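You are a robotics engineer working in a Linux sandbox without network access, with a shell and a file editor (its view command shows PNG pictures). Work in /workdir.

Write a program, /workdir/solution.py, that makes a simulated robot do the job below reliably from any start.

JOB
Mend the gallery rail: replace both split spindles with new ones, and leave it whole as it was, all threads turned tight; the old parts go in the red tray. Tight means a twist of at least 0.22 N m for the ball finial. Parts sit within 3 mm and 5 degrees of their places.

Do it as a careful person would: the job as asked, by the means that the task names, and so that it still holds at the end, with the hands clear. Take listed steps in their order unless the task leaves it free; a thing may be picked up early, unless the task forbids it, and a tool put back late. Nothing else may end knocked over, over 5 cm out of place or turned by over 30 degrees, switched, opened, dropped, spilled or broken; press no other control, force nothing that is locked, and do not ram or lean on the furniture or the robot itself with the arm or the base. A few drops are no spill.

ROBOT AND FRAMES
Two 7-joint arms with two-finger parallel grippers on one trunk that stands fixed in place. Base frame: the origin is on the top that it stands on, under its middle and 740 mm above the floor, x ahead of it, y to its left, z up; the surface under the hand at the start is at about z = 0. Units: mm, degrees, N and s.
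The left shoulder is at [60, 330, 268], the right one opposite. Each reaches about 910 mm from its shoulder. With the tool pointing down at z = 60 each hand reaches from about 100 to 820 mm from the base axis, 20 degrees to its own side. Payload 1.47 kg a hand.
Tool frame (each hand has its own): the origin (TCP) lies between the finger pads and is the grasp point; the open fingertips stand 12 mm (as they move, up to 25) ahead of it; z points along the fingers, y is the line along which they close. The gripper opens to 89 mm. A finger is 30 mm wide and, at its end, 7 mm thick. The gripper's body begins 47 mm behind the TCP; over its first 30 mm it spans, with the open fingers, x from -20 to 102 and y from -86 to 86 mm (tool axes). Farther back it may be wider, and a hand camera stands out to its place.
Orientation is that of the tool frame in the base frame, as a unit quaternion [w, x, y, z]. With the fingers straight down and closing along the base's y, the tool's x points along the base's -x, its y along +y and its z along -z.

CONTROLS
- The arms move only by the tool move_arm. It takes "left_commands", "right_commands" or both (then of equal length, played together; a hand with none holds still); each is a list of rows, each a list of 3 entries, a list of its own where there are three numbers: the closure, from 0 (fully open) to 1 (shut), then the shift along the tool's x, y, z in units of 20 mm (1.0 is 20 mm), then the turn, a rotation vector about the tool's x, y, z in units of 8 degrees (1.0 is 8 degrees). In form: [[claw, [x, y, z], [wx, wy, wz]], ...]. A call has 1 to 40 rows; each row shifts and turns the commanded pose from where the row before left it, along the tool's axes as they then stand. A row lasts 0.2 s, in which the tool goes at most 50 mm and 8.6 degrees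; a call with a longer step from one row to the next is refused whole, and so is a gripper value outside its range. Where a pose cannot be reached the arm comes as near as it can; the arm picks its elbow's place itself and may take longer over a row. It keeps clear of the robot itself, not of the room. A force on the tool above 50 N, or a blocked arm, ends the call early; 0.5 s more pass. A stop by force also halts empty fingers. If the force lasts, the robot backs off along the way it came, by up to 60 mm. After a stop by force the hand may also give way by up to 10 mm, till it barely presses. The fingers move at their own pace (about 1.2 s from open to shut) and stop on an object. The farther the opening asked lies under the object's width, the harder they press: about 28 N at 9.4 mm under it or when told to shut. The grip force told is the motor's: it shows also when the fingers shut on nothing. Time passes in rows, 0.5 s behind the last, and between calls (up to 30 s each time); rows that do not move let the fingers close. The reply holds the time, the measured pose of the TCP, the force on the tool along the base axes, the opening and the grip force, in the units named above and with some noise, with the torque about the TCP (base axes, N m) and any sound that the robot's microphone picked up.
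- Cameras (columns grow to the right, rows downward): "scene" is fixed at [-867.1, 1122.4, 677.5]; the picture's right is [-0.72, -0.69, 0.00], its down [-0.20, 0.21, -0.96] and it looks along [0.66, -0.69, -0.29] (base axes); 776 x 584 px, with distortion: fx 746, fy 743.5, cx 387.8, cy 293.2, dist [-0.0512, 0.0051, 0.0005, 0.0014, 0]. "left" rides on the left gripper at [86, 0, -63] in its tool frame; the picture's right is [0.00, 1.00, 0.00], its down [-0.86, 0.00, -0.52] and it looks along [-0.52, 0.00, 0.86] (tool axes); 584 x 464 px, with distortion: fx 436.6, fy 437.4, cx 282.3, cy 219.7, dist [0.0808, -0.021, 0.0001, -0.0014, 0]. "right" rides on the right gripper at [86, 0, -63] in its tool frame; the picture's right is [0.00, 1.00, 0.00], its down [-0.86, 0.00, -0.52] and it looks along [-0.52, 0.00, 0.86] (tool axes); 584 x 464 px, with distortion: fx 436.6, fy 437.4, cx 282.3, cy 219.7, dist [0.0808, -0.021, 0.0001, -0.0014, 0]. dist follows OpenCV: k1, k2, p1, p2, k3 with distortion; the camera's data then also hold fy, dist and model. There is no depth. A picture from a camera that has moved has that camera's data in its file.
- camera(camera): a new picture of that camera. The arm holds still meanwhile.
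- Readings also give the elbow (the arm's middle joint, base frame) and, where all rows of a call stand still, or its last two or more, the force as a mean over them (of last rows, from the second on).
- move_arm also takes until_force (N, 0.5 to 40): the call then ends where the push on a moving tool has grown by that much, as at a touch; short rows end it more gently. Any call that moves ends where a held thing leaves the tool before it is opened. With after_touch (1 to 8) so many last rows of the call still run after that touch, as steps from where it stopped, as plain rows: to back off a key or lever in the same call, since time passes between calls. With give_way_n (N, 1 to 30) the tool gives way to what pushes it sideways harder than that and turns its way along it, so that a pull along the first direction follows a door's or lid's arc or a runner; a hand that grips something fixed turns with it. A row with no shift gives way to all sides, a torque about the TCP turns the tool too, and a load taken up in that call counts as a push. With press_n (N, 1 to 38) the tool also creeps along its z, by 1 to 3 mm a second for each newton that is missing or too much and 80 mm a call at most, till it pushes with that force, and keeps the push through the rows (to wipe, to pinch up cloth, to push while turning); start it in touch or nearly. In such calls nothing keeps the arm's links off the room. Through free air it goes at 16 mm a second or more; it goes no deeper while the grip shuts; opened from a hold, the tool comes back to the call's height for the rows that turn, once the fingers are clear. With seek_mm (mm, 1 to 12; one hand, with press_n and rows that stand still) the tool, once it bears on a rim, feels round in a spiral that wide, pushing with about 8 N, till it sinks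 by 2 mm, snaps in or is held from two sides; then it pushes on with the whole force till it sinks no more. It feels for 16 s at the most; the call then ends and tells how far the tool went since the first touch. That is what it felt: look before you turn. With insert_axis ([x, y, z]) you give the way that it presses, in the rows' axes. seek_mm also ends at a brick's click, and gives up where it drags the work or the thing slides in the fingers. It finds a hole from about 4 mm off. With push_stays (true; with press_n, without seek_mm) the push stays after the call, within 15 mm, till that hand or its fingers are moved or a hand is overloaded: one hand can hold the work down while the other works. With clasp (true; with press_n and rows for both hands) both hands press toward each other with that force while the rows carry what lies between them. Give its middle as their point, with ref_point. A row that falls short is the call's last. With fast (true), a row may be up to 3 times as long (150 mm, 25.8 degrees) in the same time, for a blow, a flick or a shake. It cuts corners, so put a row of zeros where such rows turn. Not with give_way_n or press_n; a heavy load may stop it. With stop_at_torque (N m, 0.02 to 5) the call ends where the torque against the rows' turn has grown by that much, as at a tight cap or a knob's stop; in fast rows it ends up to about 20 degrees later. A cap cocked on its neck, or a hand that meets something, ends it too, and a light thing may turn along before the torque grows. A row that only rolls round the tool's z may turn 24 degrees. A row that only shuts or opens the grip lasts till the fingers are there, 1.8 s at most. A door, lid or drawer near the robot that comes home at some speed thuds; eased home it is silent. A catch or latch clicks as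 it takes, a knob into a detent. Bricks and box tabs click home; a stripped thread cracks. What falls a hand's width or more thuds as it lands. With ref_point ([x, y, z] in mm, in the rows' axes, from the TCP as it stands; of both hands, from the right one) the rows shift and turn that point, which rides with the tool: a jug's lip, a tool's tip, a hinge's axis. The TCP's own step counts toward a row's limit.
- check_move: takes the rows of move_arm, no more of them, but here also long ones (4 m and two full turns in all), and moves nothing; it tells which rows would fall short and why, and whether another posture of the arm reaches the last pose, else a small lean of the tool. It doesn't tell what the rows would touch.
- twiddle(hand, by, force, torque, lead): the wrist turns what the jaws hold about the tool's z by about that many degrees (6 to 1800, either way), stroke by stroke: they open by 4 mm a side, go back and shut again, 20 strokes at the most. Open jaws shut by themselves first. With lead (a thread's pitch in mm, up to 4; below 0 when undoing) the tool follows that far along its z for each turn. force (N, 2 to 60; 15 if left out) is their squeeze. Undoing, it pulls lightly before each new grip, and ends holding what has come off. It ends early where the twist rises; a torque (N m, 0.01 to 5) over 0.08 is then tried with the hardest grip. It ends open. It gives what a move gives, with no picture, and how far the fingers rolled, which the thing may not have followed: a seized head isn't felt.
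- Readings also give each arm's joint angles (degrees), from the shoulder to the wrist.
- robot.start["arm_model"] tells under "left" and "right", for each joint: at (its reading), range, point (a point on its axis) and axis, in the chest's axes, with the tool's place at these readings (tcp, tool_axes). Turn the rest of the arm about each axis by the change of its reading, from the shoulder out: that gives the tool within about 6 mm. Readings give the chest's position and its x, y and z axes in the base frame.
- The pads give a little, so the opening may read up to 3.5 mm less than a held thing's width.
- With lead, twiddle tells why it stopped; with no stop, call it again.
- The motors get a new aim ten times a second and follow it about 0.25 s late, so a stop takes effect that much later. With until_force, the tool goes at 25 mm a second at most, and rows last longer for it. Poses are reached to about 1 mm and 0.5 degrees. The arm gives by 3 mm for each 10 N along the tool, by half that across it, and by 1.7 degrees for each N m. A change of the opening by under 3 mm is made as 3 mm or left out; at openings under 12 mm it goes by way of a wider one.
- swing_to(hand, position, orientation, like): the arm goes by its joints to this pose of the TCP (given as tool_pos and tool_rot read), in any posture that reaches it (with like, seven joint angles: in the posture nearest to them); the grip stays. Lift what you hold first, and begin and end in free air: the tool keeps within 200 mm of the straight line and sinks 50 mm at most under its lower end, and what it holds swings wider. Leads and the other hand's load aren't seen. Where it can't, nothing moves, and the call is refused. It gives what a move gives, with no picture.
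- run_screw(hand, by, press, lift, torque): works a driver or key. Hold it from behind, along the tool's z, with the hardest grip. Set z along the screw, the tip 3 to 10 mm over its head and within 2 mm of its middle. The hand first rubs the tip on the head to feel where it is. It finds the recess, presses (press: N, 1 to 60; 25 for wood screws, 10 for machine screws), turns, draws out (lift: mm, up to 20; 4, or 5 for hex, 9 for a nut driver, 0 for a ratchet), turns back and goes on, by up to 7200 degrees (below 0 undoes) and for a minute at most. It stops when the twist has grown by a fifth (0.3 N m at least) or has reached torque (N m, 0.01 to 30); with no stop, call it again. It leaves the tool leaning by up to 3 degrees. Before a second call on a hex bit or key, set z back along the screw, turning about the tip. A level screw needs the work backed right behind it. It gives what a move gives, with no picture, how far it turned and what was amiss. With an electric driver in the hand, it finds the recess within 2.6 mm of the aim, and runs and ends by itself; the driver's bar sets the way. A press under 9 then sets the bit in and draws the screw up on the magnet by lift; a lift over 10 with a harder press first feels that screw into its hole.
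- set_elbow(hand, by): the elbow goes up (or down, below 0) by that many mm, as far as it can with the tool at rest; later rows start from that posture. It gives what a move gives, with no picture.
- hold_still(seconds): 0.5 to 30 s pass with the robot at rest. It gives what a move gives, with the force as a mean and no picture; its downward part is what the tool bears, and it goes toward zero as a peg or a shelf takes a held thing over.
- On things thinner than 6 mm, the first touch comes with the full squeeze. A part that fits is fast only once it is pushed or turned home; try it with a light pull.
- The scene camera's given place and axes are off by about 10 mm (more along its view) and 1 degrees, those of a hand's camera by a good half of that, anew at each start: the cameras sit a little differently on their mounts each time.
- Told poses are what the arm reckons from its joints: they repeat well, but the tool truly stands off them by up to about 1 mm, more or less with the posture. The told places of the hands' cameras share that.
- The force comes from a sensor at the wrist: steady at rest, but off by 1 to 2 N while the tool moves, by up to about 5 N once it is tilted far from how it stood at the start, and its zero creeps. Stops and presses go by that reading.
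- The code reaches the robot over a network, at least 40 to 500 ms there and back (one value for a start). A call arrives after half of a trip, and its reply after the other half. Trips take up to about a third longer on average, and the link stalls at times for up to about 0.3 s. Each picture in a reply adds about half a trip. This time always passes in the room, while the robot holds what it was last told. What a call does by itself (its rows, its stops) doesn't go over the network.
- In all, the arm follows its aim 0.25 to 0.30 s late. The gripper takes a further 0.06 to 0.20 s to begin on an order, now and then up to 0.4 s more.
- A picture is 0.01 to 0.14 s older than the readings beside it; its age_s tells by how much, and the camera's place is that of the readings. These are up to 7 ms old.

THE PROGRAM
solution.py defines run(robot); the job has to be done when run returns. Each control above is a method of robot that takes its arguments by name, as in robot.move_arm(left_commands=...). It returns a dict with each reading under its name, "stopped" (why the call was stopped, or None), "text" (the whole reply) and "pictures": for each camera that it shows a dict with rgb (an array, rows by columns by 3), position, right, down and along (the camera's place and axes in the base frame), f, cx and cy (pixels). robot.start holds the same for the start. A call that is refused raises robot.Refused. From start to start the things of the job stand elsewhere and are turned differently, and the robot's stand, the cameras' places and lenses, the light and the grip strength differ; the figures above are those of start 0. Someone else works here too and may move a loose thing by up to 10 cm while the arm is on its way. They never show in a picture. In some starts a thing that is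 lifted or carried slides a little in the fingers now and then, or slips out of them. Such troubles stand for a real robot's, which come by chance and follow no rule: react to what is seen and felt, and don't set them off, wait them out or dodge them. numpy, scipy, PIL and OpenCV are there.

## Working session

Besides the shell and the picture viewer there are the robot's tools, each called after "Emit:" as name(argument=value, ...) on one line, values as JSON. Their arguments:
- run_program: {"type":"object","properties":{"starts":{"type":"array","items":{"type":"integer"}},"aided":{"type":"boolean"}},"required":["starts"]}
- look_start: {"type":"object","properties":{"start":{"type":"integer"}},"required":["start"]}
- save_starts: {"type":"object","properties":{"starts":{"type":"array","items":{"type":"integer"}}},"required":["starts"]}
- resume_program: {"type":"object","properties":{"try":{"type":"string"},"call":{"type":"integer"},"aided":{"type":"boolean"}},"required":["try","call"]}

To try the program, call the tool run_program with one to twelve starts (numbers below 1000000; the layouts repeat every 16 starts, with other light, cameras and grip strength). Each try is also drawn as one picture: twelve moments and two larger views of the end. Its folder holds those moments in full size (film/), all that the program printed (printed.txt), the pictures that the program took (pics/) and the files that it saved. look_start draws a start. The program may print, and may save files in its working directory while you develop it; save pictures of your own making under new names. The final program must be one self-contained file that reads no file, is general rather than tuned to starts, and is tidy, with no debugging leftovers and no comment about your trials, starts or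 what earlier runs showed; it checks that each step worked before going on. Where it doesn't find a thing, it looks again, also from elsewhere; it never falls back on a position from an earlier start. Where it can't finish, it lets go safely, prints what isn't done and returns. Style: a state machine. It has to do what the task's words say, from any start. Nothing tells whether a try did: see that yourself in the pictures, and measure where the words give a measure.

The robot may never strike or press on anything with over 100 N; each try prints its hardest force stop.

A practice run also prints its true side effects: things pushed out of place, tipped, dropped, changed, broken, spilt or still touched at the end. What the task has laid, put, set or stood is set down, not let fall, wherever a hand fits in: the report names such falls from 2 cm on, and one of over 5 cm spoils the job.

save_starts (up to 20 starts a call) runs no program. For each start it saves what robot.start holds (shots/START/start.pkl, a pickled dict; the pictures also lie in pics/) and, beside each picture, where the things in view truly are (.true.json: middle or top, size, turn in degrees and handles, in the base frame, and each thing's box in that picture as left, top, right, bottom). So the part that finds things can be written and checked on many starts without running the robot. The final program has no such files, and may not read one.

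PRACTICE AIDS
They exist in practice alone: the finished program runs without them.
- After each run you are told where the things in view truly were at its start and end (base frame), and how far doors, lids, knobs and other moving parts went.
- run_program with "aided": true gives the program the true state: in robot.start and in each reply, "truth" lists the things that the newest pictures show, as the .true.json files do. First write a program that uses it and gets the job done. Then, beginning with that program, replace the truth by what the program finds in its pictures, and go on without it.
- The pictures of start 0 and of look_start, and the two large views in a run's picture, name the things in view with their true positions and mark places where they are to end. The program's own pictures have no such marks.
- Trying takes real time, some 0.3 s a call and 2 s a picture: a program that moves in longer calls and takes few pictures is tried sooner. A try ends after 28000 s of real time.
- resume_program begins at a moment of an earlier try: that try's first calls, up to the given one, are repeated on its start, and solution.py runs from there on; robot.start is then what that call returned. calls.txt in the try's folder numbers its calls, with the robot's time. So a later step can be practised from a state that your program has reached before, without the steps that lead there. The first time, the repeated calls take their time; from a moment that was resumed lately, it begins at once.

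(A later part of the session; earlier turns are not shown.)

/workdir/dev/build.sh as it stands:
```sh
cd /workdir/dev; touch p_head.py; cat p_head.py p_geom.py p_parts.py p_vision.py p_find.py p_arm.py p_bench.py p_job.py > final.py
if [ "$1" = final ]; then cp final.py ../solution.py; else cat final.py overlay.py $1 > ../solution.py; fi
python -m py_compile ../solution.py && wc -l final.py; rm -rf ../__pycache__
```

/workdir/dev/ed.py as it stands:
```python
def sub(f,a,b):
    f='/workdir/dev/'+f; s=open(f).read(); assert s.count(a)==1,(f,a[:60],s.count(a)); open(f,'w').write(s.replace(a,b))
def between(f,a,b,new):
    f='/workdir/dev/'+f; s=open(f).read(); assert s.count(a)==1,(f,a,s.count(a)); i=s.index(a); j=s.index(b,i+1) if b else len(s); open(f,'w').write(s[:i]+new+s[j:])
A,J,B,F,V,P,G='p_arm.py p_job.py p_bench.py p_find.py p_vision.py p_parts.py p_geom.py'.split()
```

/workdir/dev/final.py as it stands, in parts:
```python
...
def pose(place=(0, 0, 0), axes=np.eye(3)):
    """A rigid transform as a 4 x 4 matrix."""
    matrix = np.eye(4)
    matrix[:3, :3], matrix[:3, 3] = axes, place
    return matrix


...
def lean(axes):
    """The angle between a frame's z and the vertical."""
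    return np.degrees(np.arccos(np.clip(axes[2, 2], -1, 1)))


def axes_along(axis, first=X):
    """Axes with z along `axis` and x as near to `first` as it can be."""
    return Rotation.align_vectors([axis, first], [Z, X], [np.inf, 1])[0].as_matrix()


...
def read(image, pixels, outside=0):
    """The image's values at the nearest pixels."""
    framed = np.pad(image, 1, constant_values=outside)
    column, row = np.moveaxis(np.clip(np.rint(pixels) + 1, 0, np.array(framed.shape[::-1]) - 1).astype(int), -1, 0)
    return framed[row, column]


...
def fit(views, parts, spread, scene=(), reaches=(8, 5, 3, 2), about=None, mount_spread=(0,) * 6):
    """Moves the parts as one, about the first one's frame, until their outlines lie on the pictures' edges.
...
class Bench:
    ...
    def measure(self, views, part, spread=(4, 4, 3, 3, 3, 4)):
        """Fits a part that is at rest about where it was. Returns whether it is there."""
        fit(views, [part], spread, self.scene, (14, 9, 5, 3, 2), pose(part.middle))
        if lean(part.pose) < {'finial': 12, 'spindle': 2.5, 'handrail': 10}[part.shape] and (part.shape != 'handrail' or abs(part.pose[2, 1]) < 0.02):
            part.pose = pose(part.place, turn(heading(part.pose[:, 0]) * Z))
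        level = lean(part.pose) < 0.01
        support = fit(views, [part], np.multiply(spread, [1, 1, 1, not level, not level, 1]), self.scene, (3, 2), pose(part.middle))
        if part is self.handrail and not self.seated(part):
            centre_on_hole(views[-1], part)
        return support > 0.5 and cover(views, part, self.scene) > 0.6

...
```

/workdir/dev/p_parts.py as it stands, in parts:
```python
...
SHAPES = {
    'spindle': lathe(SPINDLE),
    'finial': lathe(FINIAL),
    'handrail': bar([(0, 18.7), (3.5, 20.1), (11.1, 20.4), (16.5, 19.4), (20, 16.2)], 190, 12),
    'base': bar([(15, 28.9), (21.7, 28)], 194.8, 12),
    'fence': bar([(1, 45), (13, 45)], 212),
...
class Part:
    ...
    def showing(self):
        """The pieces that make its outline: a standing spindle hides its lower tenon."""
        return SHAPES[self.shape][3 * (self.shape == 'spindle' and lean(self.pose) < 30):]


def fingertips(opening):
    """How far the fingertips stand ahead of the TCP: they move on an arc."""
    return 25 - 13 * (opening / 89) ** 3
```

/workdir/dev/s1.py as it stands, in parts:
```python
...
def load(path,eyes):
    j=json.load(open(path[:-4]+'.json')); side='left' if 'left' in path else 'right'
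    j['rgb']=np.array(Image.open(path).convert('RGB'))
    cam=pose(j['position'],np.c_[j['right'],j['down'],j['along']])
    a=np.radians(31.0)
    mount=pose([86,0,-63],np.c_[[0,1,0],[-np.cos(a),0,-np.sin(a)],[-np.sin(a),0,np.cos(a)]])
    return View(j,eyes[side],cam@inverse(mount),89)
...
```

View /workdir/runs/023_start5/film.png

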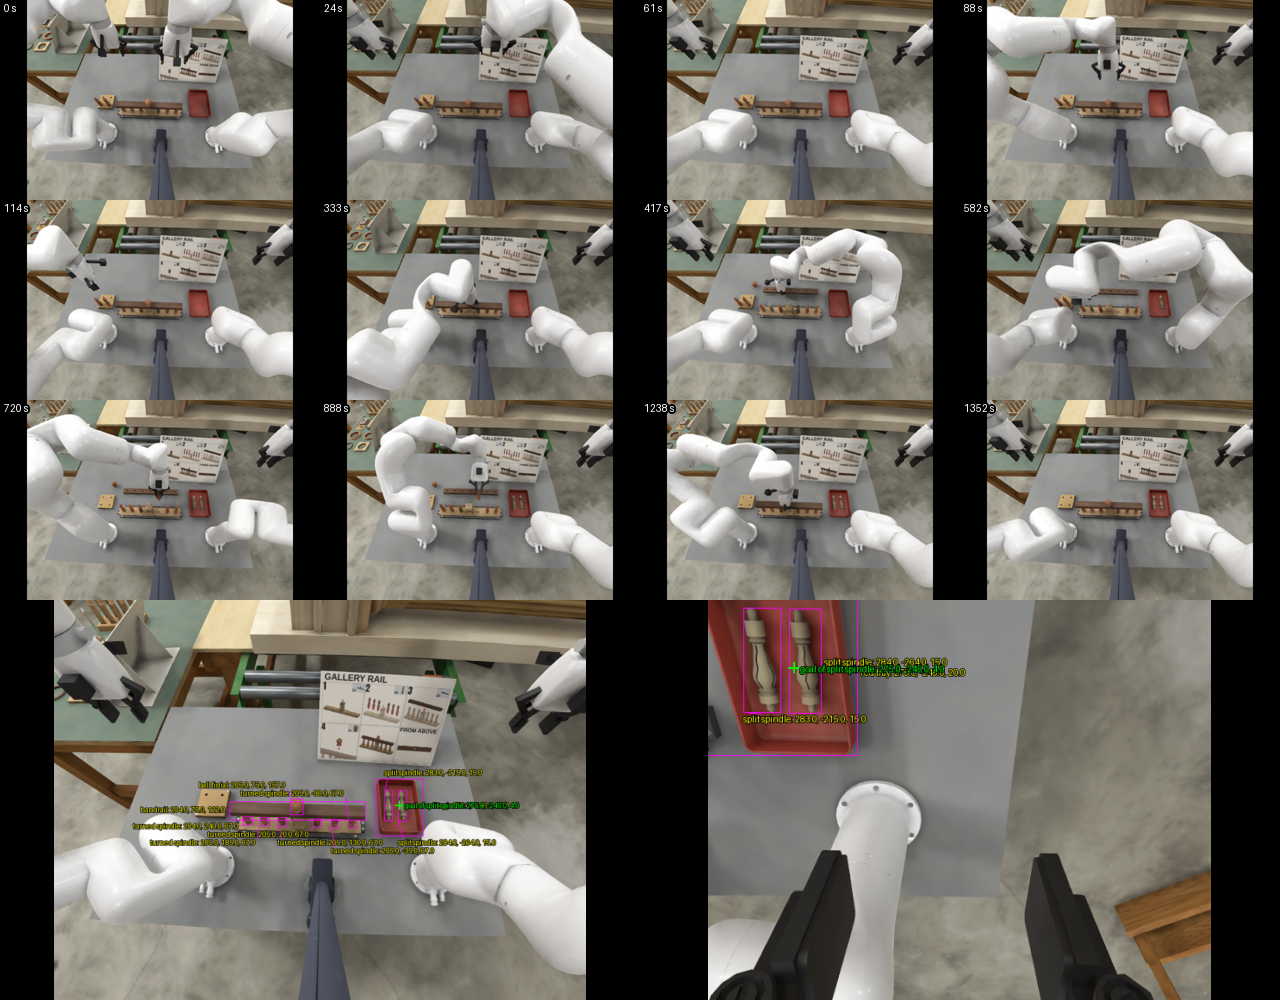

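```bash
cd /workdir && cat > /tmp/e.py <<'EOF'
exec(open('/workdir/dev/ed.py').read())
between(B,"        if lean(part.pose) < {'finial'","        if part is self.handrail and not","""        tips = not part.level_out()
        support = fit(views, [part], np.multiply(spread, [1, 1, 1, tips, tips, 1]), self.scene, (3, 2), pose(part.middle))
""")
sub(P,"""        return SHAPES[self.shape][3 * (self.shape == 'spindle' and lean(self.pose) < 30):]
""","""        return SHAPES[self.shape][3 * (self.shape == 'spindle' and lean(self.pose) < 30):]

    def level_out(self):
        \"\"\"Makes the pose level if it is so as nearly as pictures can tell. Returns whether it is level.\"\"\"
        across, along, up = self.pose[2, :3]
        limits = {'finial': (0.2, 0.2), 'spindle': (0.044, 0.044), 'handrail': (0.2, 0.02)}[self.shape]
        if np.hypot(across / limits[0], along / limits[1]) > 1.1:
            return False
        self.pose = pose(self.place, axes_along(up * Z, self.pose[:3, 0]))
        return True
""")
EOF
python /tmp/e.py && python - <<'EOF'
s=open('/workdir/dev/p_parts.py').read()
s=s.replace("""        limits = {'finial': (0.2, 0.2), 'spindle': (0.044, 0.044), 'handrail': (0.2, 0.02)}[self.shape]
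        if np.hypot(across / limits[0], along / limits[1]) > 1.1:
""","""        if np.hypot(across, along) > (0.044 if self.shape == 'spindle' else 0.2) or (self.shape == 'handrail' and abs(along) > 0.02):
""")
open('/workdir/dev/p_parts.py','w').write(s)
EOF
sh dev/build.sh inj.py
```

```text
1404 final.py
```

Emit:
run_program(starts=[0,1,8,2,3,4,6,7,9,10], aided=true)

```text
start 0: the program ran to its end; ended at 955 s after 479 calls; force stops 0; side effects: none; picture: runs/024_start0/film.png
truly, at the start (base frame, mm): turned spindle middle [205.0, 140.0, 67.0], turned -90.0 degrees; turned spindle middle [242.0, 303.0, 65.0], turned -90.0 degrees; turned spindle middle [205.0, 30.0, 67.0], turned -90.0 degrees; turned spindle middle [242.0, 247.0, 65.0], turned -90.0 degrees; turned spindle middle [205.0, -135.0, 67.0], turned -90.0 degrees; turned spindle middle [205.0, -190.0, 67.0], turned -90.0 degrees; handrail middle [205.0, -25.0, 122.0], turned -90.0 degrees; ball finial middle [205.0, -25.0, 157.0], turned -90.0 degrees; split spindle middle [205.0, 85.0, 67.0], turned -90.0 degrees; split spindle middle [205.0, -80.0, 67.0], turned -90.0 degrees; rail leaflet middle [522.0, -345.0, 133.0], turned -79.0 degrees; gallery rail base middle [205.0, -25.0, 72.0], turned -90.0 degrees; red tray middle [275.0, -345.0, 20.0], turned -90.0 degrees
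truly, at the end (base frame, mm): turned spindle middle [205.0, 140.0, 67.0], turned -90.0 degrees; turned spindle middle [258.0, 207.0, 11.0], turned 82.0 degrees; turned spindle middle [205.0, 30.0, 67.0], turned -90.0 degrees; turned spindle middle [206.0, 85.0, 67.0], turned -90.0 degrees; turned spindle middle [205.0, -135.0, 67.0], turned -90.0 degrees; turned spindle middle [205.0, -190.0, 67.0], turned -90.0 degrees; handrail middle [431.0, 76.0, 10.0], turned -90.0 degrees; ball finial middle [361.0, 186.0, 25.0], turned -64.0 degrees; split spindle middle [280.0, -334.0, 15.0], turned 89.0 degrees; split spindle middle [281.0, -366.0, 15.0], turned 89.0 degrees; scrap tray top [275.0, -345.0, 4.0], turned -90.0 degrees; rail leaflet middle [522.0, -345.0, 133.0], turned -79.0 degrees; red tray middle [275.0, -345.0, 20.0], turned -90.0 degrees
truly, parts that move: near roller conveyor number twenty-seven roller turns from 0 (shut) to 360 (open) degrees: 0 at the start, 0 to 0 on the way, 0 at the end
PARK: (injected) finial at [381. 213.  90.]
SEAT_SPINDLE: (injected) new at [252. 215. 131.]
MAKE_ROOM: the left hand cannot get at the spindle
MAKE_ROOM: the left hand cannot get at the spindle
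MAKE_ROOM: the left hand cannot get at the spindle
MAKE_ROOM: the left hand cannot get at the spindle
MAKE_ROOM: the left hand cannot get at the spindle
Not done: a sound spindle is missing from the rail; the handrail is not on; the finial is not on and tight

start 1: the program ran to its end; ended at 1350 s after 654 calls; force stops 0; side effects: none; picture: runs/024_start1/film.png
truly, at the start (base frame, mm): turned spindle middle [205.0, 140.0, 67.0], turned -90.0 degrees; turned spindle middle [242.0, 303.0, 65.0], turned -90.0 degrees; turned spindle middle [205.0, 30.0, 67.0], turned -90.0 degrees; turned spindle middle [242.0, 247.0, 65.0], turned -90.0 degrees; turned spindle middle [205.0, -135.0, 67.0], turned -90.0 degrees; turned spindle middle [205.0, -190.0, 67.0], turned -90.0 degrees; handrail middle [205.0, -25.0, 122.0], turned -90.0 degrees; ball finial middle [205.0, -25.0, 157.0], turned -90.0 degrees; split spindle middle [205.0, 85.0, 67.0], turned -90.0 degrees; split spindle middle [205.0, -80.0, 67.0], turned -90.0 degrees; scrap tray top [275.0, -345.0, 4.0], turned -90.0 degrees; rail leaflet middle [529.0, -299.0, 133.0], turned -94.0 degrees; red tray middle [275.0, -345.0, 20.0], turned -90.0 degrees; gallery rail base middle [205.0, -25.0, 72.0], turned -90.0 degrees
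truly, at the end (base frame, mm): turned spindle middle [205.0, 141.0, 67.0], turned -90.0 degrees; turned spindle middle [205.0, -80.0, 67.0], turned -166.0 degrees; turned spindle middle [205.0, 31.0, 67.0], turned -90.0 degrees; turned spindle middle [205.0, 86.0, 67.0], turned -77.0 degrees; turned spindle middle [205.0, -135.0, 67.0], turned -90.0 degrees; turned spindle middle [205.0, -190.0, 67.0], turned -90.0 degrees; handrail middle [205.0, -25.0, 122.0], turned -90.0 degrees; ball finial middle [205.0, -25.0, 157.0], turned -70.0 degrees; split spindle middle [281.0, -325.0, 15.0], turned 88.0 degrees; split spindle middle [280.0, -368.0, 15.0], turned 91.0 degrees; scrap tray top [275.0, -345.0, 4.0], turned -90.0 degrees; red tray middle [275.0, -345.0, 20.0], turned -90.0 degrees; rail leaflet middle [529.0, -299.0, 133.0], turned -94.0 degrees
truly, parts that move: near roller conveyor number twenty-seven roller turns from 0 (shut) to 360 (open) degrees: 0 at the start, 0 to 0 on the way, 0 at the end
PARK: (injected) handrail at [327.   5.  82.]
SEAT_SPINDLE: (injected) new at [263.  67. 131.]
MAKE_ROOM: the spindle had to be raked into the open
The rail is mended.

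start 8: the program ran to its end; ended at 1721 s after 965 calls; force stops 1, the hardest at 50 N; side effects: none; picture: runs/024_start8/film.png
truly, at the start (base frame, mm): turned spindle middle [205.0, 190.0, 67.0], turned -90.0 degrees; turned spindle middle [242.0, 353.0, 65.0], turned -90.0 degrees; turned spindle middle [205.0, 80.0, 67.0], turned -90.0 degrees; turned spindle middle [242.0, 297.0, 65.0], turned -90.0 degrees; turned spindle middle [205.0, -85.0, 67.0], turned -90.0 degrees; turned spindle middle [205.0, -140.0, 67.0], turned -90.0 degrees; handrail middle [205.0, 25.0, 122.0], turned -90.0 degrees; ball finial middle [205.0, 25.0, 157.0], turned -90.0 degrees; split spindle middle [205.0, 135.0, 67.0], turned -90.0 degrees; split spindle middle [205.0, -30.0, 67.0], turned -90.0 degrees; scrap tray top [275.0, -295.0, 4.0], turned -90.0 degrees; rail leaflet middle [528.0, -320.0, 133.0], turned -97.0 degrees; gallery rail base middle [205.0, 25.0, 72.0], turned -90.0 degrees; red tray middle [275.0, -295.0, 20.0], turned -90.0 degrees
truly, at the end (base frame, mm): turned spindle middle [204.0, 190.0, 67.0], turned -90.0 degrees; turned spindle middle [204.0, -30.0, 67.0], turned 169.0 degrees; turned spindle middle [204.0, 81.0, 67.0], turned -90.0 degrees; turned spindle middle [204.0, 136.0, 67.0], turned -90.0 degrees; turned spindle middle [204.0, -85.0, 67.0], turned -90.0 degrees; turned spindle middle [204.0, -140.0, 67.0], turned -90.0 degrees; handrail middle [472.0, 49.0, 20.0], turned -98.0 degrees; split spindle middle [283.0, -265.0, 15.0], turned 91.0 degrees; split spindle middle [283.0, -318.0, 15.0], turned 91.0 degrees; scrap tray top [275.0, -295.0, 4.0], turned -90.0 degrees; rail leaflet middle [531.0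, -321.0, 133.0], turned -97.0 degrees; red tray middle [275.0, -295.0, 20.0], turned -90.0 degrees
truly, parts that move: near roller conveyor number twenty-seven roller turns from 0 (shut) to 360 (open) degrees: 0 at the start, 0 to 0 on the way, 0 at the end; near roller conveyor number twenty-six roller turns from 0 (shut) to 360 (open) degrees: 0 at the start, 0 to 0 on the way, 0 at the end
SEAT_SPINDLE: (injected) new at [259. 177. 132.]
GRASP: something is in the way of the spindle
GRASP: something is in the way of the spindle
GRASP: the left arm was stopped: stopped in row 10 (left hand): the force on the tool passed its limit at 50 N (the readings are from after the stop); the commanded pose is now the measured one
GRASP: something is in the way of the spindle
LIFT: the spindle slipped out of the left hand
SEAT_HANDRAIL: (injected) handrail at [292.  36. 186.]
MAKE_ROOM: the handrail had to be raked into the open
MAKE_ROOM: the handrail had to be raked into the open
MAKE_ROOM: the handrail had to be raked into the open
MAKE_ROOM: the handrail had to be raked into the open
MAKE_ROOM: the handrail had to be raked into the open
Not done: the handrail is not on; the finial is not on and tight

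start 2: the program ran to its end; ended at 1644 s after 1003 calls; force stops 0; side effects: none; picture: runs/024_start2/film.png
truly, at the start (base frame, mm): turned spindle middle [205.0, 240.0, 67.0], turned -90.0 degrees; turned spindle middle [242.0, 403.0, 65.0], turned -90.0 degrees; turned spindle middle [205.0, 130.0, 67.0], turned -90.0 degrees; turned spindle middle [242.0, 347.0, 65.0], turned -90.0 degrees; turned spindle middle [205.0, -35.0, 67.0], turned -90.0 degrees; turned spindle middle [205.0, -90.0, 67.0], turned -90.0 degrees; handrail middle [205.0, 75.0, 122.0], turned -90.0 degrees; ball finial middle [205.0, 75.0, 157.0], turned -90.0 degrees; split spindle middle [205.0, 185.0, 67.0], turned -90.0 degrees; split spindle middle [205.0, 20.0, 67.0], turned -90.0 degrees; scrap tray top [275.0, -245.0, 4.0], turned -90.0 degrees; gallery rail base middle [205.0, 75.0, 72.0], turned -90.0 degrees; red tray middle [275.0, -245.0, 20.0], turned -90.0 degrees
truly, at the end (base frame, mm): turned spindle middle [204.0, 240.0, 67.0], turned -90.0 degrees; turned spindle middle [204.0, 185.0, 67.0], turned -105.0 degrees; turned spindle middle [205.0, 130.0, 67.0], turned -90.0 degrees; turned spindle middle [205.0, 20.0, 67.0], turned 164.0 degrees; turned spindle middle [205.0, -35.0, 67.0], turned -90.0 degrees; turned spindle middle [205.0, -90.0, 67.0], turned -90.0 degrees; handrail middle [204.0, 75.0, 122.0], turned -90.0 degrees; ball finial middle [205.0, 75.0, 157.0], turned -50.0 degrees; split spindle middle [275.0, -228.0, 15.0], turned -79.0 degrees; split spindle middle [283.0, -290.0, 15.0], turned -76.0 degrees; scrap tray top [275.0, -245.0, 4.0], turned -90.0 degrees; red tray middle [275.0, -245.0, 20.0], turned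 -90.0 degrees
truly, parts that move: near roller conveyor number twenty-seven roller turns from 0 (shut) to 360 (open) degrees: 0 at the start, 0 to 0 on the way, 0 at the end
PARK: (injected) handrail at [380.  93.  56.]
DISCARD: (injected) split at [ 306. -172.  143.]
SEAT_SPINDLE: (injected) new at [280. 184. 131.]
MAKE_ROOM: the spindle had to be raked into the open
GRASP: something is in the way of the spindle
GRASP: something is in the way of the spindle
SEAT_SPINDLE: (injected) new at [279. 184. 131.]
GRASP: something is in the way of the spindle
START_FINIAL: (injected) finial at [404. 344. 132.]
The rail is mended.

start 3: the program ran to its end; ended at 1560 s after 860 calls; force stops 0; side effects: none; picture: runs/024_start3/film.png
truly, at the start (base frame, mm): turned spindle middle [205.0, 240.0, 67.0], turned -90.0 degrees; turned spindle middle [242.0, 403.0, 65.0], turned -90.0 degrees; turned spindle middle [205.0, 130.0, 67.0], turned -90.0 degrees; turned spindle middle [242.0, 347.0, 65.0], turned -90.0 degrees; turned spindle middle [205.0, -35.0, 67.0], turned -90.0 degrees; turned spindle middle [205.0, -90.0, 67.0], turned -90.0 degrees; handrail middle [205.0, 75.0, 122.0], turned -90.0 degrees; ball finial middle [205.0, 75.0, 157.0], turned -90.0 degrees; split spindle middle [205.0, 185.0, 67.0], turned -90.0 degrees; split spindle middle [205.0, 20.0, 67.0], turned -90.0 degrees; scrap tray top [275.0, -245.0, 4.0], turned -90.0 degrees; rail leaflet middle [557.0, -134.0, 133.0], turned -89.0 degrees; gallery rail base middle [205.0, 75.0, 72.0], turned -90.0 degrees; red tray middle [275.0, -245.0, 20.0], turned -90.0 degrees
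truly, at the end (base frame, mm): turned spindle middle [204.0, 240.0, 67.0], turned -90.0 degrees; turned spindle middle [205.0, 20.0, 67.0], turned -15.0 degrees; turned spindle middle [205.0, 130.0, 67.0], turned -90.0 degrees; turned spindle middle [205.0, 186.0, 67.0], turned -135.0 degrees; turned spindle middle [205.0, -35.0, 67.0], turned -90.0 degrees; turned spindle middle [205.0, -90.0, 67.0], turned -90.0 degrees; handrail middle [204.0, 75.0, 122.0], turned -90.0 degrees; ball finial middle [205.0, 75.0, 157.0], turned -157.0 degrees; split spindle middle [281.0, -226.0, 15.0], turned 89.0 degrees; split spindle middle [284.0, -267.0, 15.0], turned 90.0 degrees; scrap tray top [275.0, -245.0, 4.0], turned -90.0 degrees; red tray middle [275.0, -245.0, 20.0], turned -90.0 degrees
truly, parts that move: near roller conveyor number twenty-seven roller turns from 0 (shut) to 360 (open) degrees: 0 at the start, 0 to 0 on the way, 0 at the end
SEAT_SPINDLE: (injected) new at [260. 267. 132.]
SEAT_SPINDLE: (injected) new at [270. 240. 133.]
SEAT_SPINDLE: the spindle does not go home
START_FINIAL: (injected) finial at [404. 346. 161.]
The rail is mended.

start 4: the program ran to its end; ended at 1228 s after 703 calls; force stops 0; side effects: none; picture: runs/024_start4/film.png
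truly, at the start (base frame, mm): turned spindle middle [205.0, 240.0, 67.0], turned -90.0 degrees; turned spindle middle [242.0, 403.0, 65.0], turned -90.0 degrees; turned spindle middle [205.0, 130.0, 67.0], turned -90.0 degrees; turned spindle middle [242.0, 347.0, 65.0], turned -90.0 degrees; turned spindle middle [205.0, -35.0, 67.0], turned -90.0 degrees; turned spindle middle [205.0, -90.0, 67.0], turned -90.0 degrees; handrail middle [205.0, 75.0, 122.0], turned -90.0 degrees; ball finial middle [205.0, 75.0, 157.0], turned -90.0 degrees; split spindle middle [205.0, 185.0, 67.0], turned -90.0 degrees; split spindle middle [205.0, 20.0, 67.0], turned -90.0 degrees; scrap tray top [275.0, -245.0, 4.0], turned -90.0 degrees; rail leaflet middle [551.0, -217.0, 133.0], turned -107.0 degrees; gallery rail base middle [205.0, 75.0, 72.0], turned -90.0 degrees; red tray middle [275.0, -245.0, 20.0], turned -90.0 degrees
truly, at the end (base frame, mm): turned spindle middle [205.0, 241.0, 67.0], turned -89.0 degrees; turned spindle middle [206.0, 21.0, 67.0], turned -90.0 degrees; turned spindle middle [205.0, 131.0, 67.0], turned -90.0 degrees; turned spindle middle [205.0, 186.0, 67.0], turned -89.0 degrees; turned spindle middle [206.0, -35.0, 67.0], turned -91.0 degrees; turned spindle middle [206.0, -90.0, 67.0], turned -91.0 degrees; handrail middle [205.0, 75.0, 122.0], turned -90.0 degrees; ball finial middle [206.0, 75.0, 157.0], turned -155.0 degrees; split spindle middle [283.0, -209.0, 15.0], turned 86.0 degrees; split spindle middle [282.0, -262.0, 15.0], turned 91.0 degrees; scrap tray top [274.0, -245.0, 4.0], turned -90.0 degrees; red tray middle [274.0, -245.0, 20.0], turned -90.0 degrees
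truly, parts that move: near roller conveyor number twenty-seven roller turns from 0 (shut) to 360 (open) degrees: 0 at the start, 0 to 0 on the way, 0 at the end
PARK: (injected) finial at [394. 332.  69.]
PARK: (injected) handrail at [284.  84. 186.]
DISCARD: (injected) split at [293.  25. 138.]
SEAT_HANDRAIL: (injected) handrail at [205.  75. 186.]
The rail is mended.

start 6: the program ran to its end; ended at 1243 s after 627 calls; force stops 0; side effects: none; picture: runs/024_start6/film.png
truly, at the start (base frame, mm): turned spindle middle [205.0, 240.0, 67.0], turned -90.0 degrees; turned spindle middle [242.0, 403.0, 65.0], turned -90.0 degrees; turned spindle middle [205.0, 130.0, 67.0], turned -90.0 degrees; turned spindle middle [242.0, 347.0, 65.0], turned -90.0 degrees; turned spindle middle [205.0, -35.0, 67.0], turned -90.0 degrees; turned spindle middle [205.0, -90.0, 67.0], turned -90.0 degrees; handrail middle [205.0, 75.0, 122.0], turned -90.0 degrees; ball finial middle [205.0, 75.0, 157.0], turned -90.0 degrees; split spindle middle [205.0, 185.0, 67.0], turned -90.0 degrees; split spindle middle [205.0, 20.0, 67.0], turned -90.0 degrees; scrap tray top [275.0, -245.0, 4.0], turned -90.0 degrees; rail leaflet middle [598.0, -138.0, 133.0], turned -81.0 degrees; red tray middle [275.0, -245.0, 20.0], turned -90.0 degrees; gallery rail base middle [205.0, 75.0, 72.0], turned -90.0 degrees
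truly, at the end (base frame, mm): turned spindle middle [204.0, 240.0, 67.0], turned -90.0 degrees; turned spindle middle [205.0, 20.0, 67.0], turned -15.0 degrees; turned spindle middle [205.0, 130.0, 67.0], turned -90.0 degrees; turned spindle middle [205.0, 185.0, 67.0], turned -90.0 degrees; turned spindle middle [205.0, -35.0, 67.0], turned -90.0 degrees; turned spindle middle [206.0, -90.0, 67.0], turned -90.0 degrees; handrail middle [205.0, 74.0, 122.0], turned -90.0 degrees; ball finial middle [205.0, 75.0, 157.0], turned -47.0 degrees; split spindle middle [280.0, -215.0, 15.0], turned 90.0 degrees; split spindle middle [266.0, -276.0, 15.0], turned -116.0 degrees; scrap tray top [275.0, -245.0, 4.0], turned -90.0 degrees; red tray middle [275.0, -245.0, 20.0], turned -90.0 degrees
truly, parts that move: near roller conveyor number twenty-seven roller turns from 0 (shut) to 360 (open) degrees: 0 at the start, 0 to 0 on the way, 0 at the end
DISCARD: (injected) split at [ 301. -197.  184.]
SEAT_SPINDLE: (injected) new at [271. 108. 132.]
MAKE_ROOM: the spindle had to be raked into the open
The rail is mended.

start 7: the program ran to its end; ended at 1812 s after 1061 calls; force stops 0; side effects: none; picture: runs/024_start7/film.png
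truly, at the start (base frame, mm): turned spindle middle [205.0, 240.0, 67.0], turned -90.0 degrees; turned spindle middle [242.0, 403.0, 65.0], turned -90.0 degrees; turned spindle middle [205.0, 130.0, 67.0], turned -90.0 degrees; turned spindle middle [242.0, 347.0, 65.0], turned -90.0 degrees; turned spindle middle [205.0, -35.0, 67.0], turned -90.0 degrees; turned spindle middle [205.0, -90.0, 67.0], turned -90.0 degrees; handrail middle [205.0, 75.0, 122.0], turned -90.0 degrees; ball finial middle [205.0, 75.0, 157.0], turned -90.0 degrees; split spindle middle [205.0, 185.0, 67.0], turned -90.0 degrees; split spindle middle [205.0, 20.0, 67.0], turned -90.0 degrees; scrap tray top [275.0, -245.0, 4.0], turned -90.0 degrees; rail leaflet middle [507.0, -283.0, 133.0], turned -96.0 degrees; gallery rail base middle [205.0, 75.0, 72.0], turned -90.0 degrees; red tray middle [275.0, -245.0, 20.0], turned -90.0 degrees
truly, at the end (base frame, mm): turned spindle middle [205.0, 240.0, 67.0], turned -90.0 degrees; turned spindle middle [205.0, 20.0, 67.0], turned -90.0 degrees; turned spindle middle [204.0, 130.0, 67.0], turned -90.0 degrees; turned spindle middle [205.0, 185.0, 67.0], turned -90.0 degrees; turned spindle middle [204.0, -35.0, 67.0], turned -90.0 degrees; turned spindle middle [204.0, -90.0, 67.0], turned -90.0 degrees; handrail middle [522.0, 163.0, 20.0], turned -79.0 degrees; ball finial middle [401.0, 384.0, 25.0], turned -107.0 degrees; split spindle middle [283.0, -223.0, 15.0], turned 89.0 degrees; split spindle middle [282.0, -266.0, 15.0], turned 98.0 degrees; scrap tray top [275.0, -245.0, 4.0], turned -90.0 degrees; rail leaflet middle [507.0, -283.0, 133.0], turned -96.0 degrees; red tray middle [275.0, -245.0, 20.0], turned -90.0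 degrees
truly, parts that move: near roller conveyor number twenty-seven roller turns from 0 (shut) to 360 (open) degrees: 0 at the start, 0 to 0 on the way, 0 at the end; near roller conveyor number twenty-six roller turns from 0 (shut) to 360 (open) degrees: 0 at the start, 0 to 0 on the way, 0 at the end
PARK: (injected) handrail at [284.  84. 186.]
DISCARD: (injected) split at [283.  21. 249.]
MAKE_ROOM: the spindle had to be raked into the open
DISCARD: the spindle slipped out of the right hand
SEAT_SPINDLE: (injected) new at [249. 185. 132.]
SEAT_HANDRAIL: (injected) handrail at [338. 116. 186.]
MAKE_ROOM: the handrail had to be raked into the open
MAKE_ROOM: the handrail had to be raked into the open
MAKE_ROOM: the handrail had to be raked into the open
MAKE_ROOM: the handrail had to be raked into the open
MAKE_ROOM: the handrail had to be raked into the open
Not done: the handrail is not on; the finial is not on and tight

start 9: the program ran to its end; ended at 1805 s after 1134 calls; force stops 0; side effects: none; picture: runs/024_start9/film.png
truly, at the start (base frame, mm): turned spindle middle [205.0, 240.0, 67.0], turned -90.0 degrees; turned spindle middle [242.0, 403.0, 65.0], turned -90.0 degrees; turned spindle middle [205.0, 130.0, 67.0], turned -90.0 degrees; turned spindle middle [242.0, 347.0, 65.0], turned -90.0 degrees; turned spindle middle [205.0, -35.0, 67.0], turned -90.0 degrees; turned spindle middle [205.0, -90.0, 67.0], turned -90.0 degrees; handrail middle [205.0, 75.0, 122.0], turned -90.0 degrees; ball finial middle [205.0, 75.0, 157.0], turned -90.0 degrees; split spindle middle [205.0, 185.0, 67.0], turned -90.0 degrees; split spindle middle [205.0, 20.0, 67.0], turned -90.0 degrees; scrap tray top [275.0, -245.0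, 4.0], turned -90.0 degrees; rail leaflet middle [562.0, -180.0, 133.0], turned -108.0 degrees; gallery rail base middle [205.0, 75.0, 72.0], turned -90.0 degrees; red tray middle [275.0, -245.0, 20.0], turned -90.0 degrees
truly, at the end (base frame, mm): turned spindle middle [206.0, 239.0, 67.0], turned -75.0 degrees; turned spindle middle [258.0, 263.0, 11.0], turned 26.0 degrees; turned spindle middle [205.0, 129.0, 67.0], turned -91.0 degrees; turned spindle middle [206.0, 184.0, 67.0], turned -99.0 degrees; turned spindle middle [205.0, -36.0, 67.0], turned -91.0 degrees; turned spindle middle [204.0, -91.0, 67.0], turned -91.0 degrees; handrail middle [440.0, 164.0, 10.0], turned -90.0 degrees; ball finial middle [364.0, 198.0, 25.0], turned 95.0 degrees; split spindle middle [282.0, -222.0, 15.0], turned 92.0 degrees; split spindle middle [275.0, -267.0, 15.0], turned -94.0 degrees; scrap tray top [275.0, -244.0, 4.0], turned -90.0 degrees; red tray middle [275.0, -244.0, 20.0], turned -90.0 degrees
truly, parts that move: near roller conveyor number twenty-seven roller turns from 0 (shut) to 360 (open) degrees: 0 at the start, 0 to 0 on the way, 0 at the end
PARK: (injected) finial at [235. 117. 195.]
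PARK: (injected) handrail at [332.  90. 186.]
DISCARD: (injected) split at [ 299. -180.  249.]
MAKE_ROOM: the spindle had to be raked into the open
MAKE_ROOM: the spindle had to be raked into the open
SEAT_SPINDLE: (injected) new at [202. 187. 116.]
SEAT_SPINDLE: (injected) new at [252. 286. 131.]
MAKE_ROOM: the spindle had to be raked into the open
MAKE_ROOM: the spindle had to be raked into the open
MAKE_ROOM: the spindle had to be raked into the open
MAKE_ROOM: the spindle had to be raked into the open
MAKE_ROOM: the left hand cannot get at the spindle
Not done: a sound spindle is missing from the rail; the handrail is not on; the finial is not on and tight

start 10: the program ran to its end; ended at 1333 s after 788 calls; force stops 0; side effects: none; picture: runs/024_start10/film.png
truly, at the start (base frame, mm): turned spindle middle [205.0, 240.0, 67.0], turned -90.0 degrees; turned spindle middle [242.0, 403.0, 65.0], turned -90.0 degrees; turned spindle middle [205.0, 130.0, 67.0], turned -90.0 degrees; turned spindle middle [242.0, 347.0, 65.0], turned -90.0 degrees; turned spindle middle [205.0, -35.0, 67.0], turned -90.0 degrees; turned spindle middle [205.0, -90.0, 67.0], turned -90.0 degrees; handrail middle [205.0, 75.0, 122.0], turned -90.0 degrees; ball finial middle [205.0, 75.0, 157.0], turned -90.0 degrees; split spindle middle [205.0, 185.0, 67.0], turned -90.0 degrees; split spindle middle [205.0, 20.0, 67.0], turned -90.0 degrees; scrap tray top [275.0, -245.0, 4.0], turned -90.0 degrees; rail leaflet middle [561.0, -86.0, 133.0], turned -93.0 degrees; red tray middle [275.0, -245.0, 20.0], turned -90.0 degrees; gallery rail base middle [205.0, 75.0, 72.0], turned -90.0 degrees
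truly, at the end (base frame, mm): turned spindle middle [206.0, 239.0, 67.0], turned -90.0 degrees; turned spindle middle [206.0, 19.0, 67.0], turned 166.0 degrees; turned spindle middle [205.0, 129.0, 67.0], turned -90.0 degrees; turned spindle middle [206.0, 184.0, 67.0], turned -90.0 degrees; turned spindle middle [205.0, -36.0, 67.0], turned -90.0 degrees; turned spindle middle [205.0, -91.0, 67.0], turned -90.0 degrees; handrail middle [205.0, 74.0, 122.0], turned -90.0 degrees; ball finial middle [217.0, 301.0, 16.0], turned 99.0 degrees; split spindle middle [282.0, -234.0, 15.0], turned 90.0 degrees; split spindle middle [284.0, -282.0, 15.0], turned 85.0 degrees; scrap tray top [275.0, -245.0, 4.0], turned -90.0 degrees; red tray middle [275.0, -245.0, 20.0], turned -90.0 degrees
truly, parts that move: near roller conveyor number twenty-seven roller turns from 0 (shut) to 360 (open) degrees: 0 at the start, 0 to 0 on the way, 0 at the end
PARK: (injected) finial at [366. 293. 109.]
PARK: (injected) handrail at [343.  95.  81.]
SEAT_SPINDLE: (injected) new at [271. 108. 139.]
MAKE_ROOM: the finial had to be raked into the open
MAKE_ROOM: the finial had to be raked into the open
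MAKE_ROOM: the left hand cannot get at the finial
MAKE_ROOM: the left hand cannot get at the finial
MAKE_ROOM: the left hand cannot get at the finial
Not done: the finial is not on and tight
```

```bash
cd /workdir; cat dev/dump.py | head -20; for s in 0 9 10; do grep -n "found\|STATE MAKE" runs/024_start$s/log.txt | tail -12 | cut -c1-140 | grep found; grep -B6 "found" runs/024_start$s/log.txt | grep look | tail -3 | tr '\n' ' '; echo; done
```

```text
import pickle,sys,cv2,numpy as np
st=sys.argv[1]; idx=[int(i) for i in sys.argv[4:]]; cols=int(sys.argv[2]); sc=float(sys.argv[3])
D=pickle.load(open(st if st.endswith('pkl') else f'runs/010_start{st}/data.pkl','rb'))
if not idx:
    print([(i,d['tag'],d['side'][0]) for i,d in enumerate(D)]); sys.exit()
ims=[]
for i in idx:
    im=cv2.resize(D[i]['pic']['rgb'][...,::-1],None,fx=sc,fy=sc,interpolation=cv2.INTER_AREA if sc<1 else cv2.INTER_CUBIC).copy(); cv2.putText(im,f"{i} {D[i]['tag']} {D[i]['side']}",(4,14),0,0.45,(0,255,255),1); ims.append(im)
while len(ims)%cols: ims.append(np.zeros_like(ims[0]))
cv2.imwrite('view/m.png',np.vstack([np.hstack(ims[i:i+cols]) for i in range(0,len(ims),cols)]))
68:[127]  found [236.8 244.6  50. ] ['spindle/new mid=[242.7 247.4  64.5] lean=0.1 ERR=[ 0.7  0.4 -0.5] t0', 'spindle/new mid=[242.5 303.5  
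146:[432]  found [360. 188.  24.] ['finial/new mid=[362.  186.   24.9] lean=0.7 ERR=[ 1.  -0.  -0.1] t0']
447:[838]  found [246. 206.  16.] ['spindle/new mid=[258.9 208.1  11.8] lean=92.1 ERR=[0.9 1.1 0.8] t92']
[829]    look 90 [833]    look 91 [838]    look 92 
709:[1248]  found [246. 278.  16.] ['spindle/new mid=[242.6 279.8  11.3] lean=92.1 ERR=[-1.4  0.8  0.3] t92']
807:[1383]  found [240. 290.  16.] ['spindle/new mid=[242.7 280.3  11.6] lean=92.4 ERR=[-1.3  1.3  0.6] t92']
859:[1475]  found [240. 290.  16.] ['spindle/new mid=[242.7 280.1  11.5] lean=92.5 ERR=[-1.3  1.1  0.5] t92']
915:[1570]  found [240. 290.  16.] ['spindle/new mid=[242.6 280.2  11.1] lean=92.4 ERR=[-1.4  1.2  0.1] t92']
961:[1644]  found [210. 236.  64.] ['spindle/new mid=[207.5 236.8  68. ] lean=6.9 ERR=[-0.5  0.8  0. ] t7']
1063:[1780]  found [258. 272.  16.] ['spindle/new mid=[256.4 264.3  11.6] lean=92.3 ERR=[-1.6  1.3  0.6] t92']
[1773]    look 263 [1777]    look 264 [1780]    look 265 
146:[411]  found [252. 308.  24.] ['finial/new mid=[252.5 307.9  19.2] lean=118.4 ERR=[-0.5 -0.1  0.2] t119']
221:[521]  found [336.  92.  24.] ['handrail/dark mid=[324.9  90.8   9.4] lean=0.0 ERR=[-0.1 -1.2 -0.6] t0']
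468:[828]  found [324.  68. 136.] ['spindle/new mid=[279.7  98.3  10.8] lean=92.6 ERR=[ 0.7 -0.7 -0.2] t92']
517:[910]  found [ 276. -280.   16.] ['spindle/split mid=[ 284.2 -282.2   16. ] lean=92.2 ERR=[ 0.2 -0.2  1. ] t92']
723:[1161]  found [234. 302.  16.] ['finial/new mid=[236.9 300.   16.5] lean=86.5 ERR=[-0.1 -0.   0.5] t87']
781:[1265]  found [216. 302.  16.] ['finial/new mid=[216.4 301.   16.3] lean=86.5 ERR=[-0.6 -0.   0.3] t87']
[1258]    look 167 [1261]    look 168 [1265]    look 169 
```

```bash
cd /workdir && python - <<'EOF'
import pickle,cv2,numpy as np
ims=[]
for s,idx in ((0,(91,92)),(9,(147,265)),(10,(72,168))):
    D=pickle.load(open(f'runs/024_start{s}/data.pkl','rb'))
    if s==9:
        idx=([i for i,d in enumerate(D) if d['t']<1249][-2],264)
    if s==10:
        idx=([i for i,d in enumerate(D) if d['t']<412][-2],168)
    col=[]
    for i in idx:
        im=D[i]['pic']['rgb'][100:340,150:430,::-1]; im=cv2.resize(im,None,fx=1.6,fy=1.6,interpolation=cv2.INTER_CUBIC); cv2.putText(im,f'{s}:{i}',(4,14),0,0.5,(0,255,255),1); col.append(im)
    ims.append(np.vstack(col))
cv2.imwrite('view/m.png',np.hstack(ims))
EOF
for f in $(grep -l "left the tool\|slipped" runs/0{10,13,17,20,23,24}*/log.txt); do python - $f <<'EOF'
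import sys,re
L=open(sys.argv[1]).read().split('\n')
for i,l in enumerate(L):
    if 'left the tool' in l or ('slipped' in l and 'TROUBLE' in l and 'left the tool' not in ''.join(L[i-3:i])):
        st=[x for x in L[:i] if 'STATE' in x][-1:]; mv=[x for x in L[:i+1] if 'move' in x][-1]
        print(sys.argv[1].split('/')[1], re.sub(r'\s+',' ',st[0] if st else '')[:70], re.sub(r'\s+',' ',mv)[:45])
EOF
done
```

```text
013_start13 [598] STATE SEAT_SPINDLE ('spindle', 'new') State.SEAT_SPINDLE [601] move l [267.1 57.3 131.8] yaw 0 pitch 2
013_start3 [346] STATE PARK ('handrail', 'dark') State.PARK [349] move l [345.4 46. 186.6] yaw -90 pitch 
013_start8 [614] STATE LIFT ('handrail', 'dark') State.SEAT_HANDRAIL [617] move l [333.6 25.9 50.9] yaw -90 pitch 
017_start8 [651] STATE LIFT ('spindle', 'new') State.SEAT_SPINDLE [656] move l [296.3 352.8 132.1] yaw 0 pitch 
017_start8 [974] STATE PARK ('spindle', 'new') State.SEAT_SPINDLE [980] move l [439.5 344.4 138.4] yaw 84 pitch
020_start1 [409] STATE LIFT ('spindle', 'split') State.DISCARD [414] move r [234.3 -79.7 130.3] yaw -0 pitch
020_start8 [722] STATE DISCARD ('spindle', 'split') State.DISCARD [726] move r [297.5 -85.7 138. ] yaw 97 pitch
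023_start5 [716] STATE SEAT_SPINDLE ('spindle', 'new') State.SEAT_SPINDLE [724] move l [213.7 19.8 131. ] yaw 0 pitch 2
023_start5 [1014] STATE LIFT ('handrail', 'dark') State.SEAT_HANDRAIL [1017] move l [358.2 78.8 67.5] yaw -90 pitch
024_start7 [751] STATE DISCARD ('spindle', 'split') State.DISCARD [759] move r [271. -85.1 196.2] yaw 26 pitch 
024_start8 [867] STATE LIFT ('spindle', 'new') State.SEAT_SPINDLE [869] move l [280.6 125.8 57.6] yaw -76 pitchTraceback (most recent call last):
  File "<stdin>", line 5, in <module>
IndexError: list index out of range
Traceback (most recent call last):
  File "<stdin>", line 5, in <module>
IndexError: list index out of range
```

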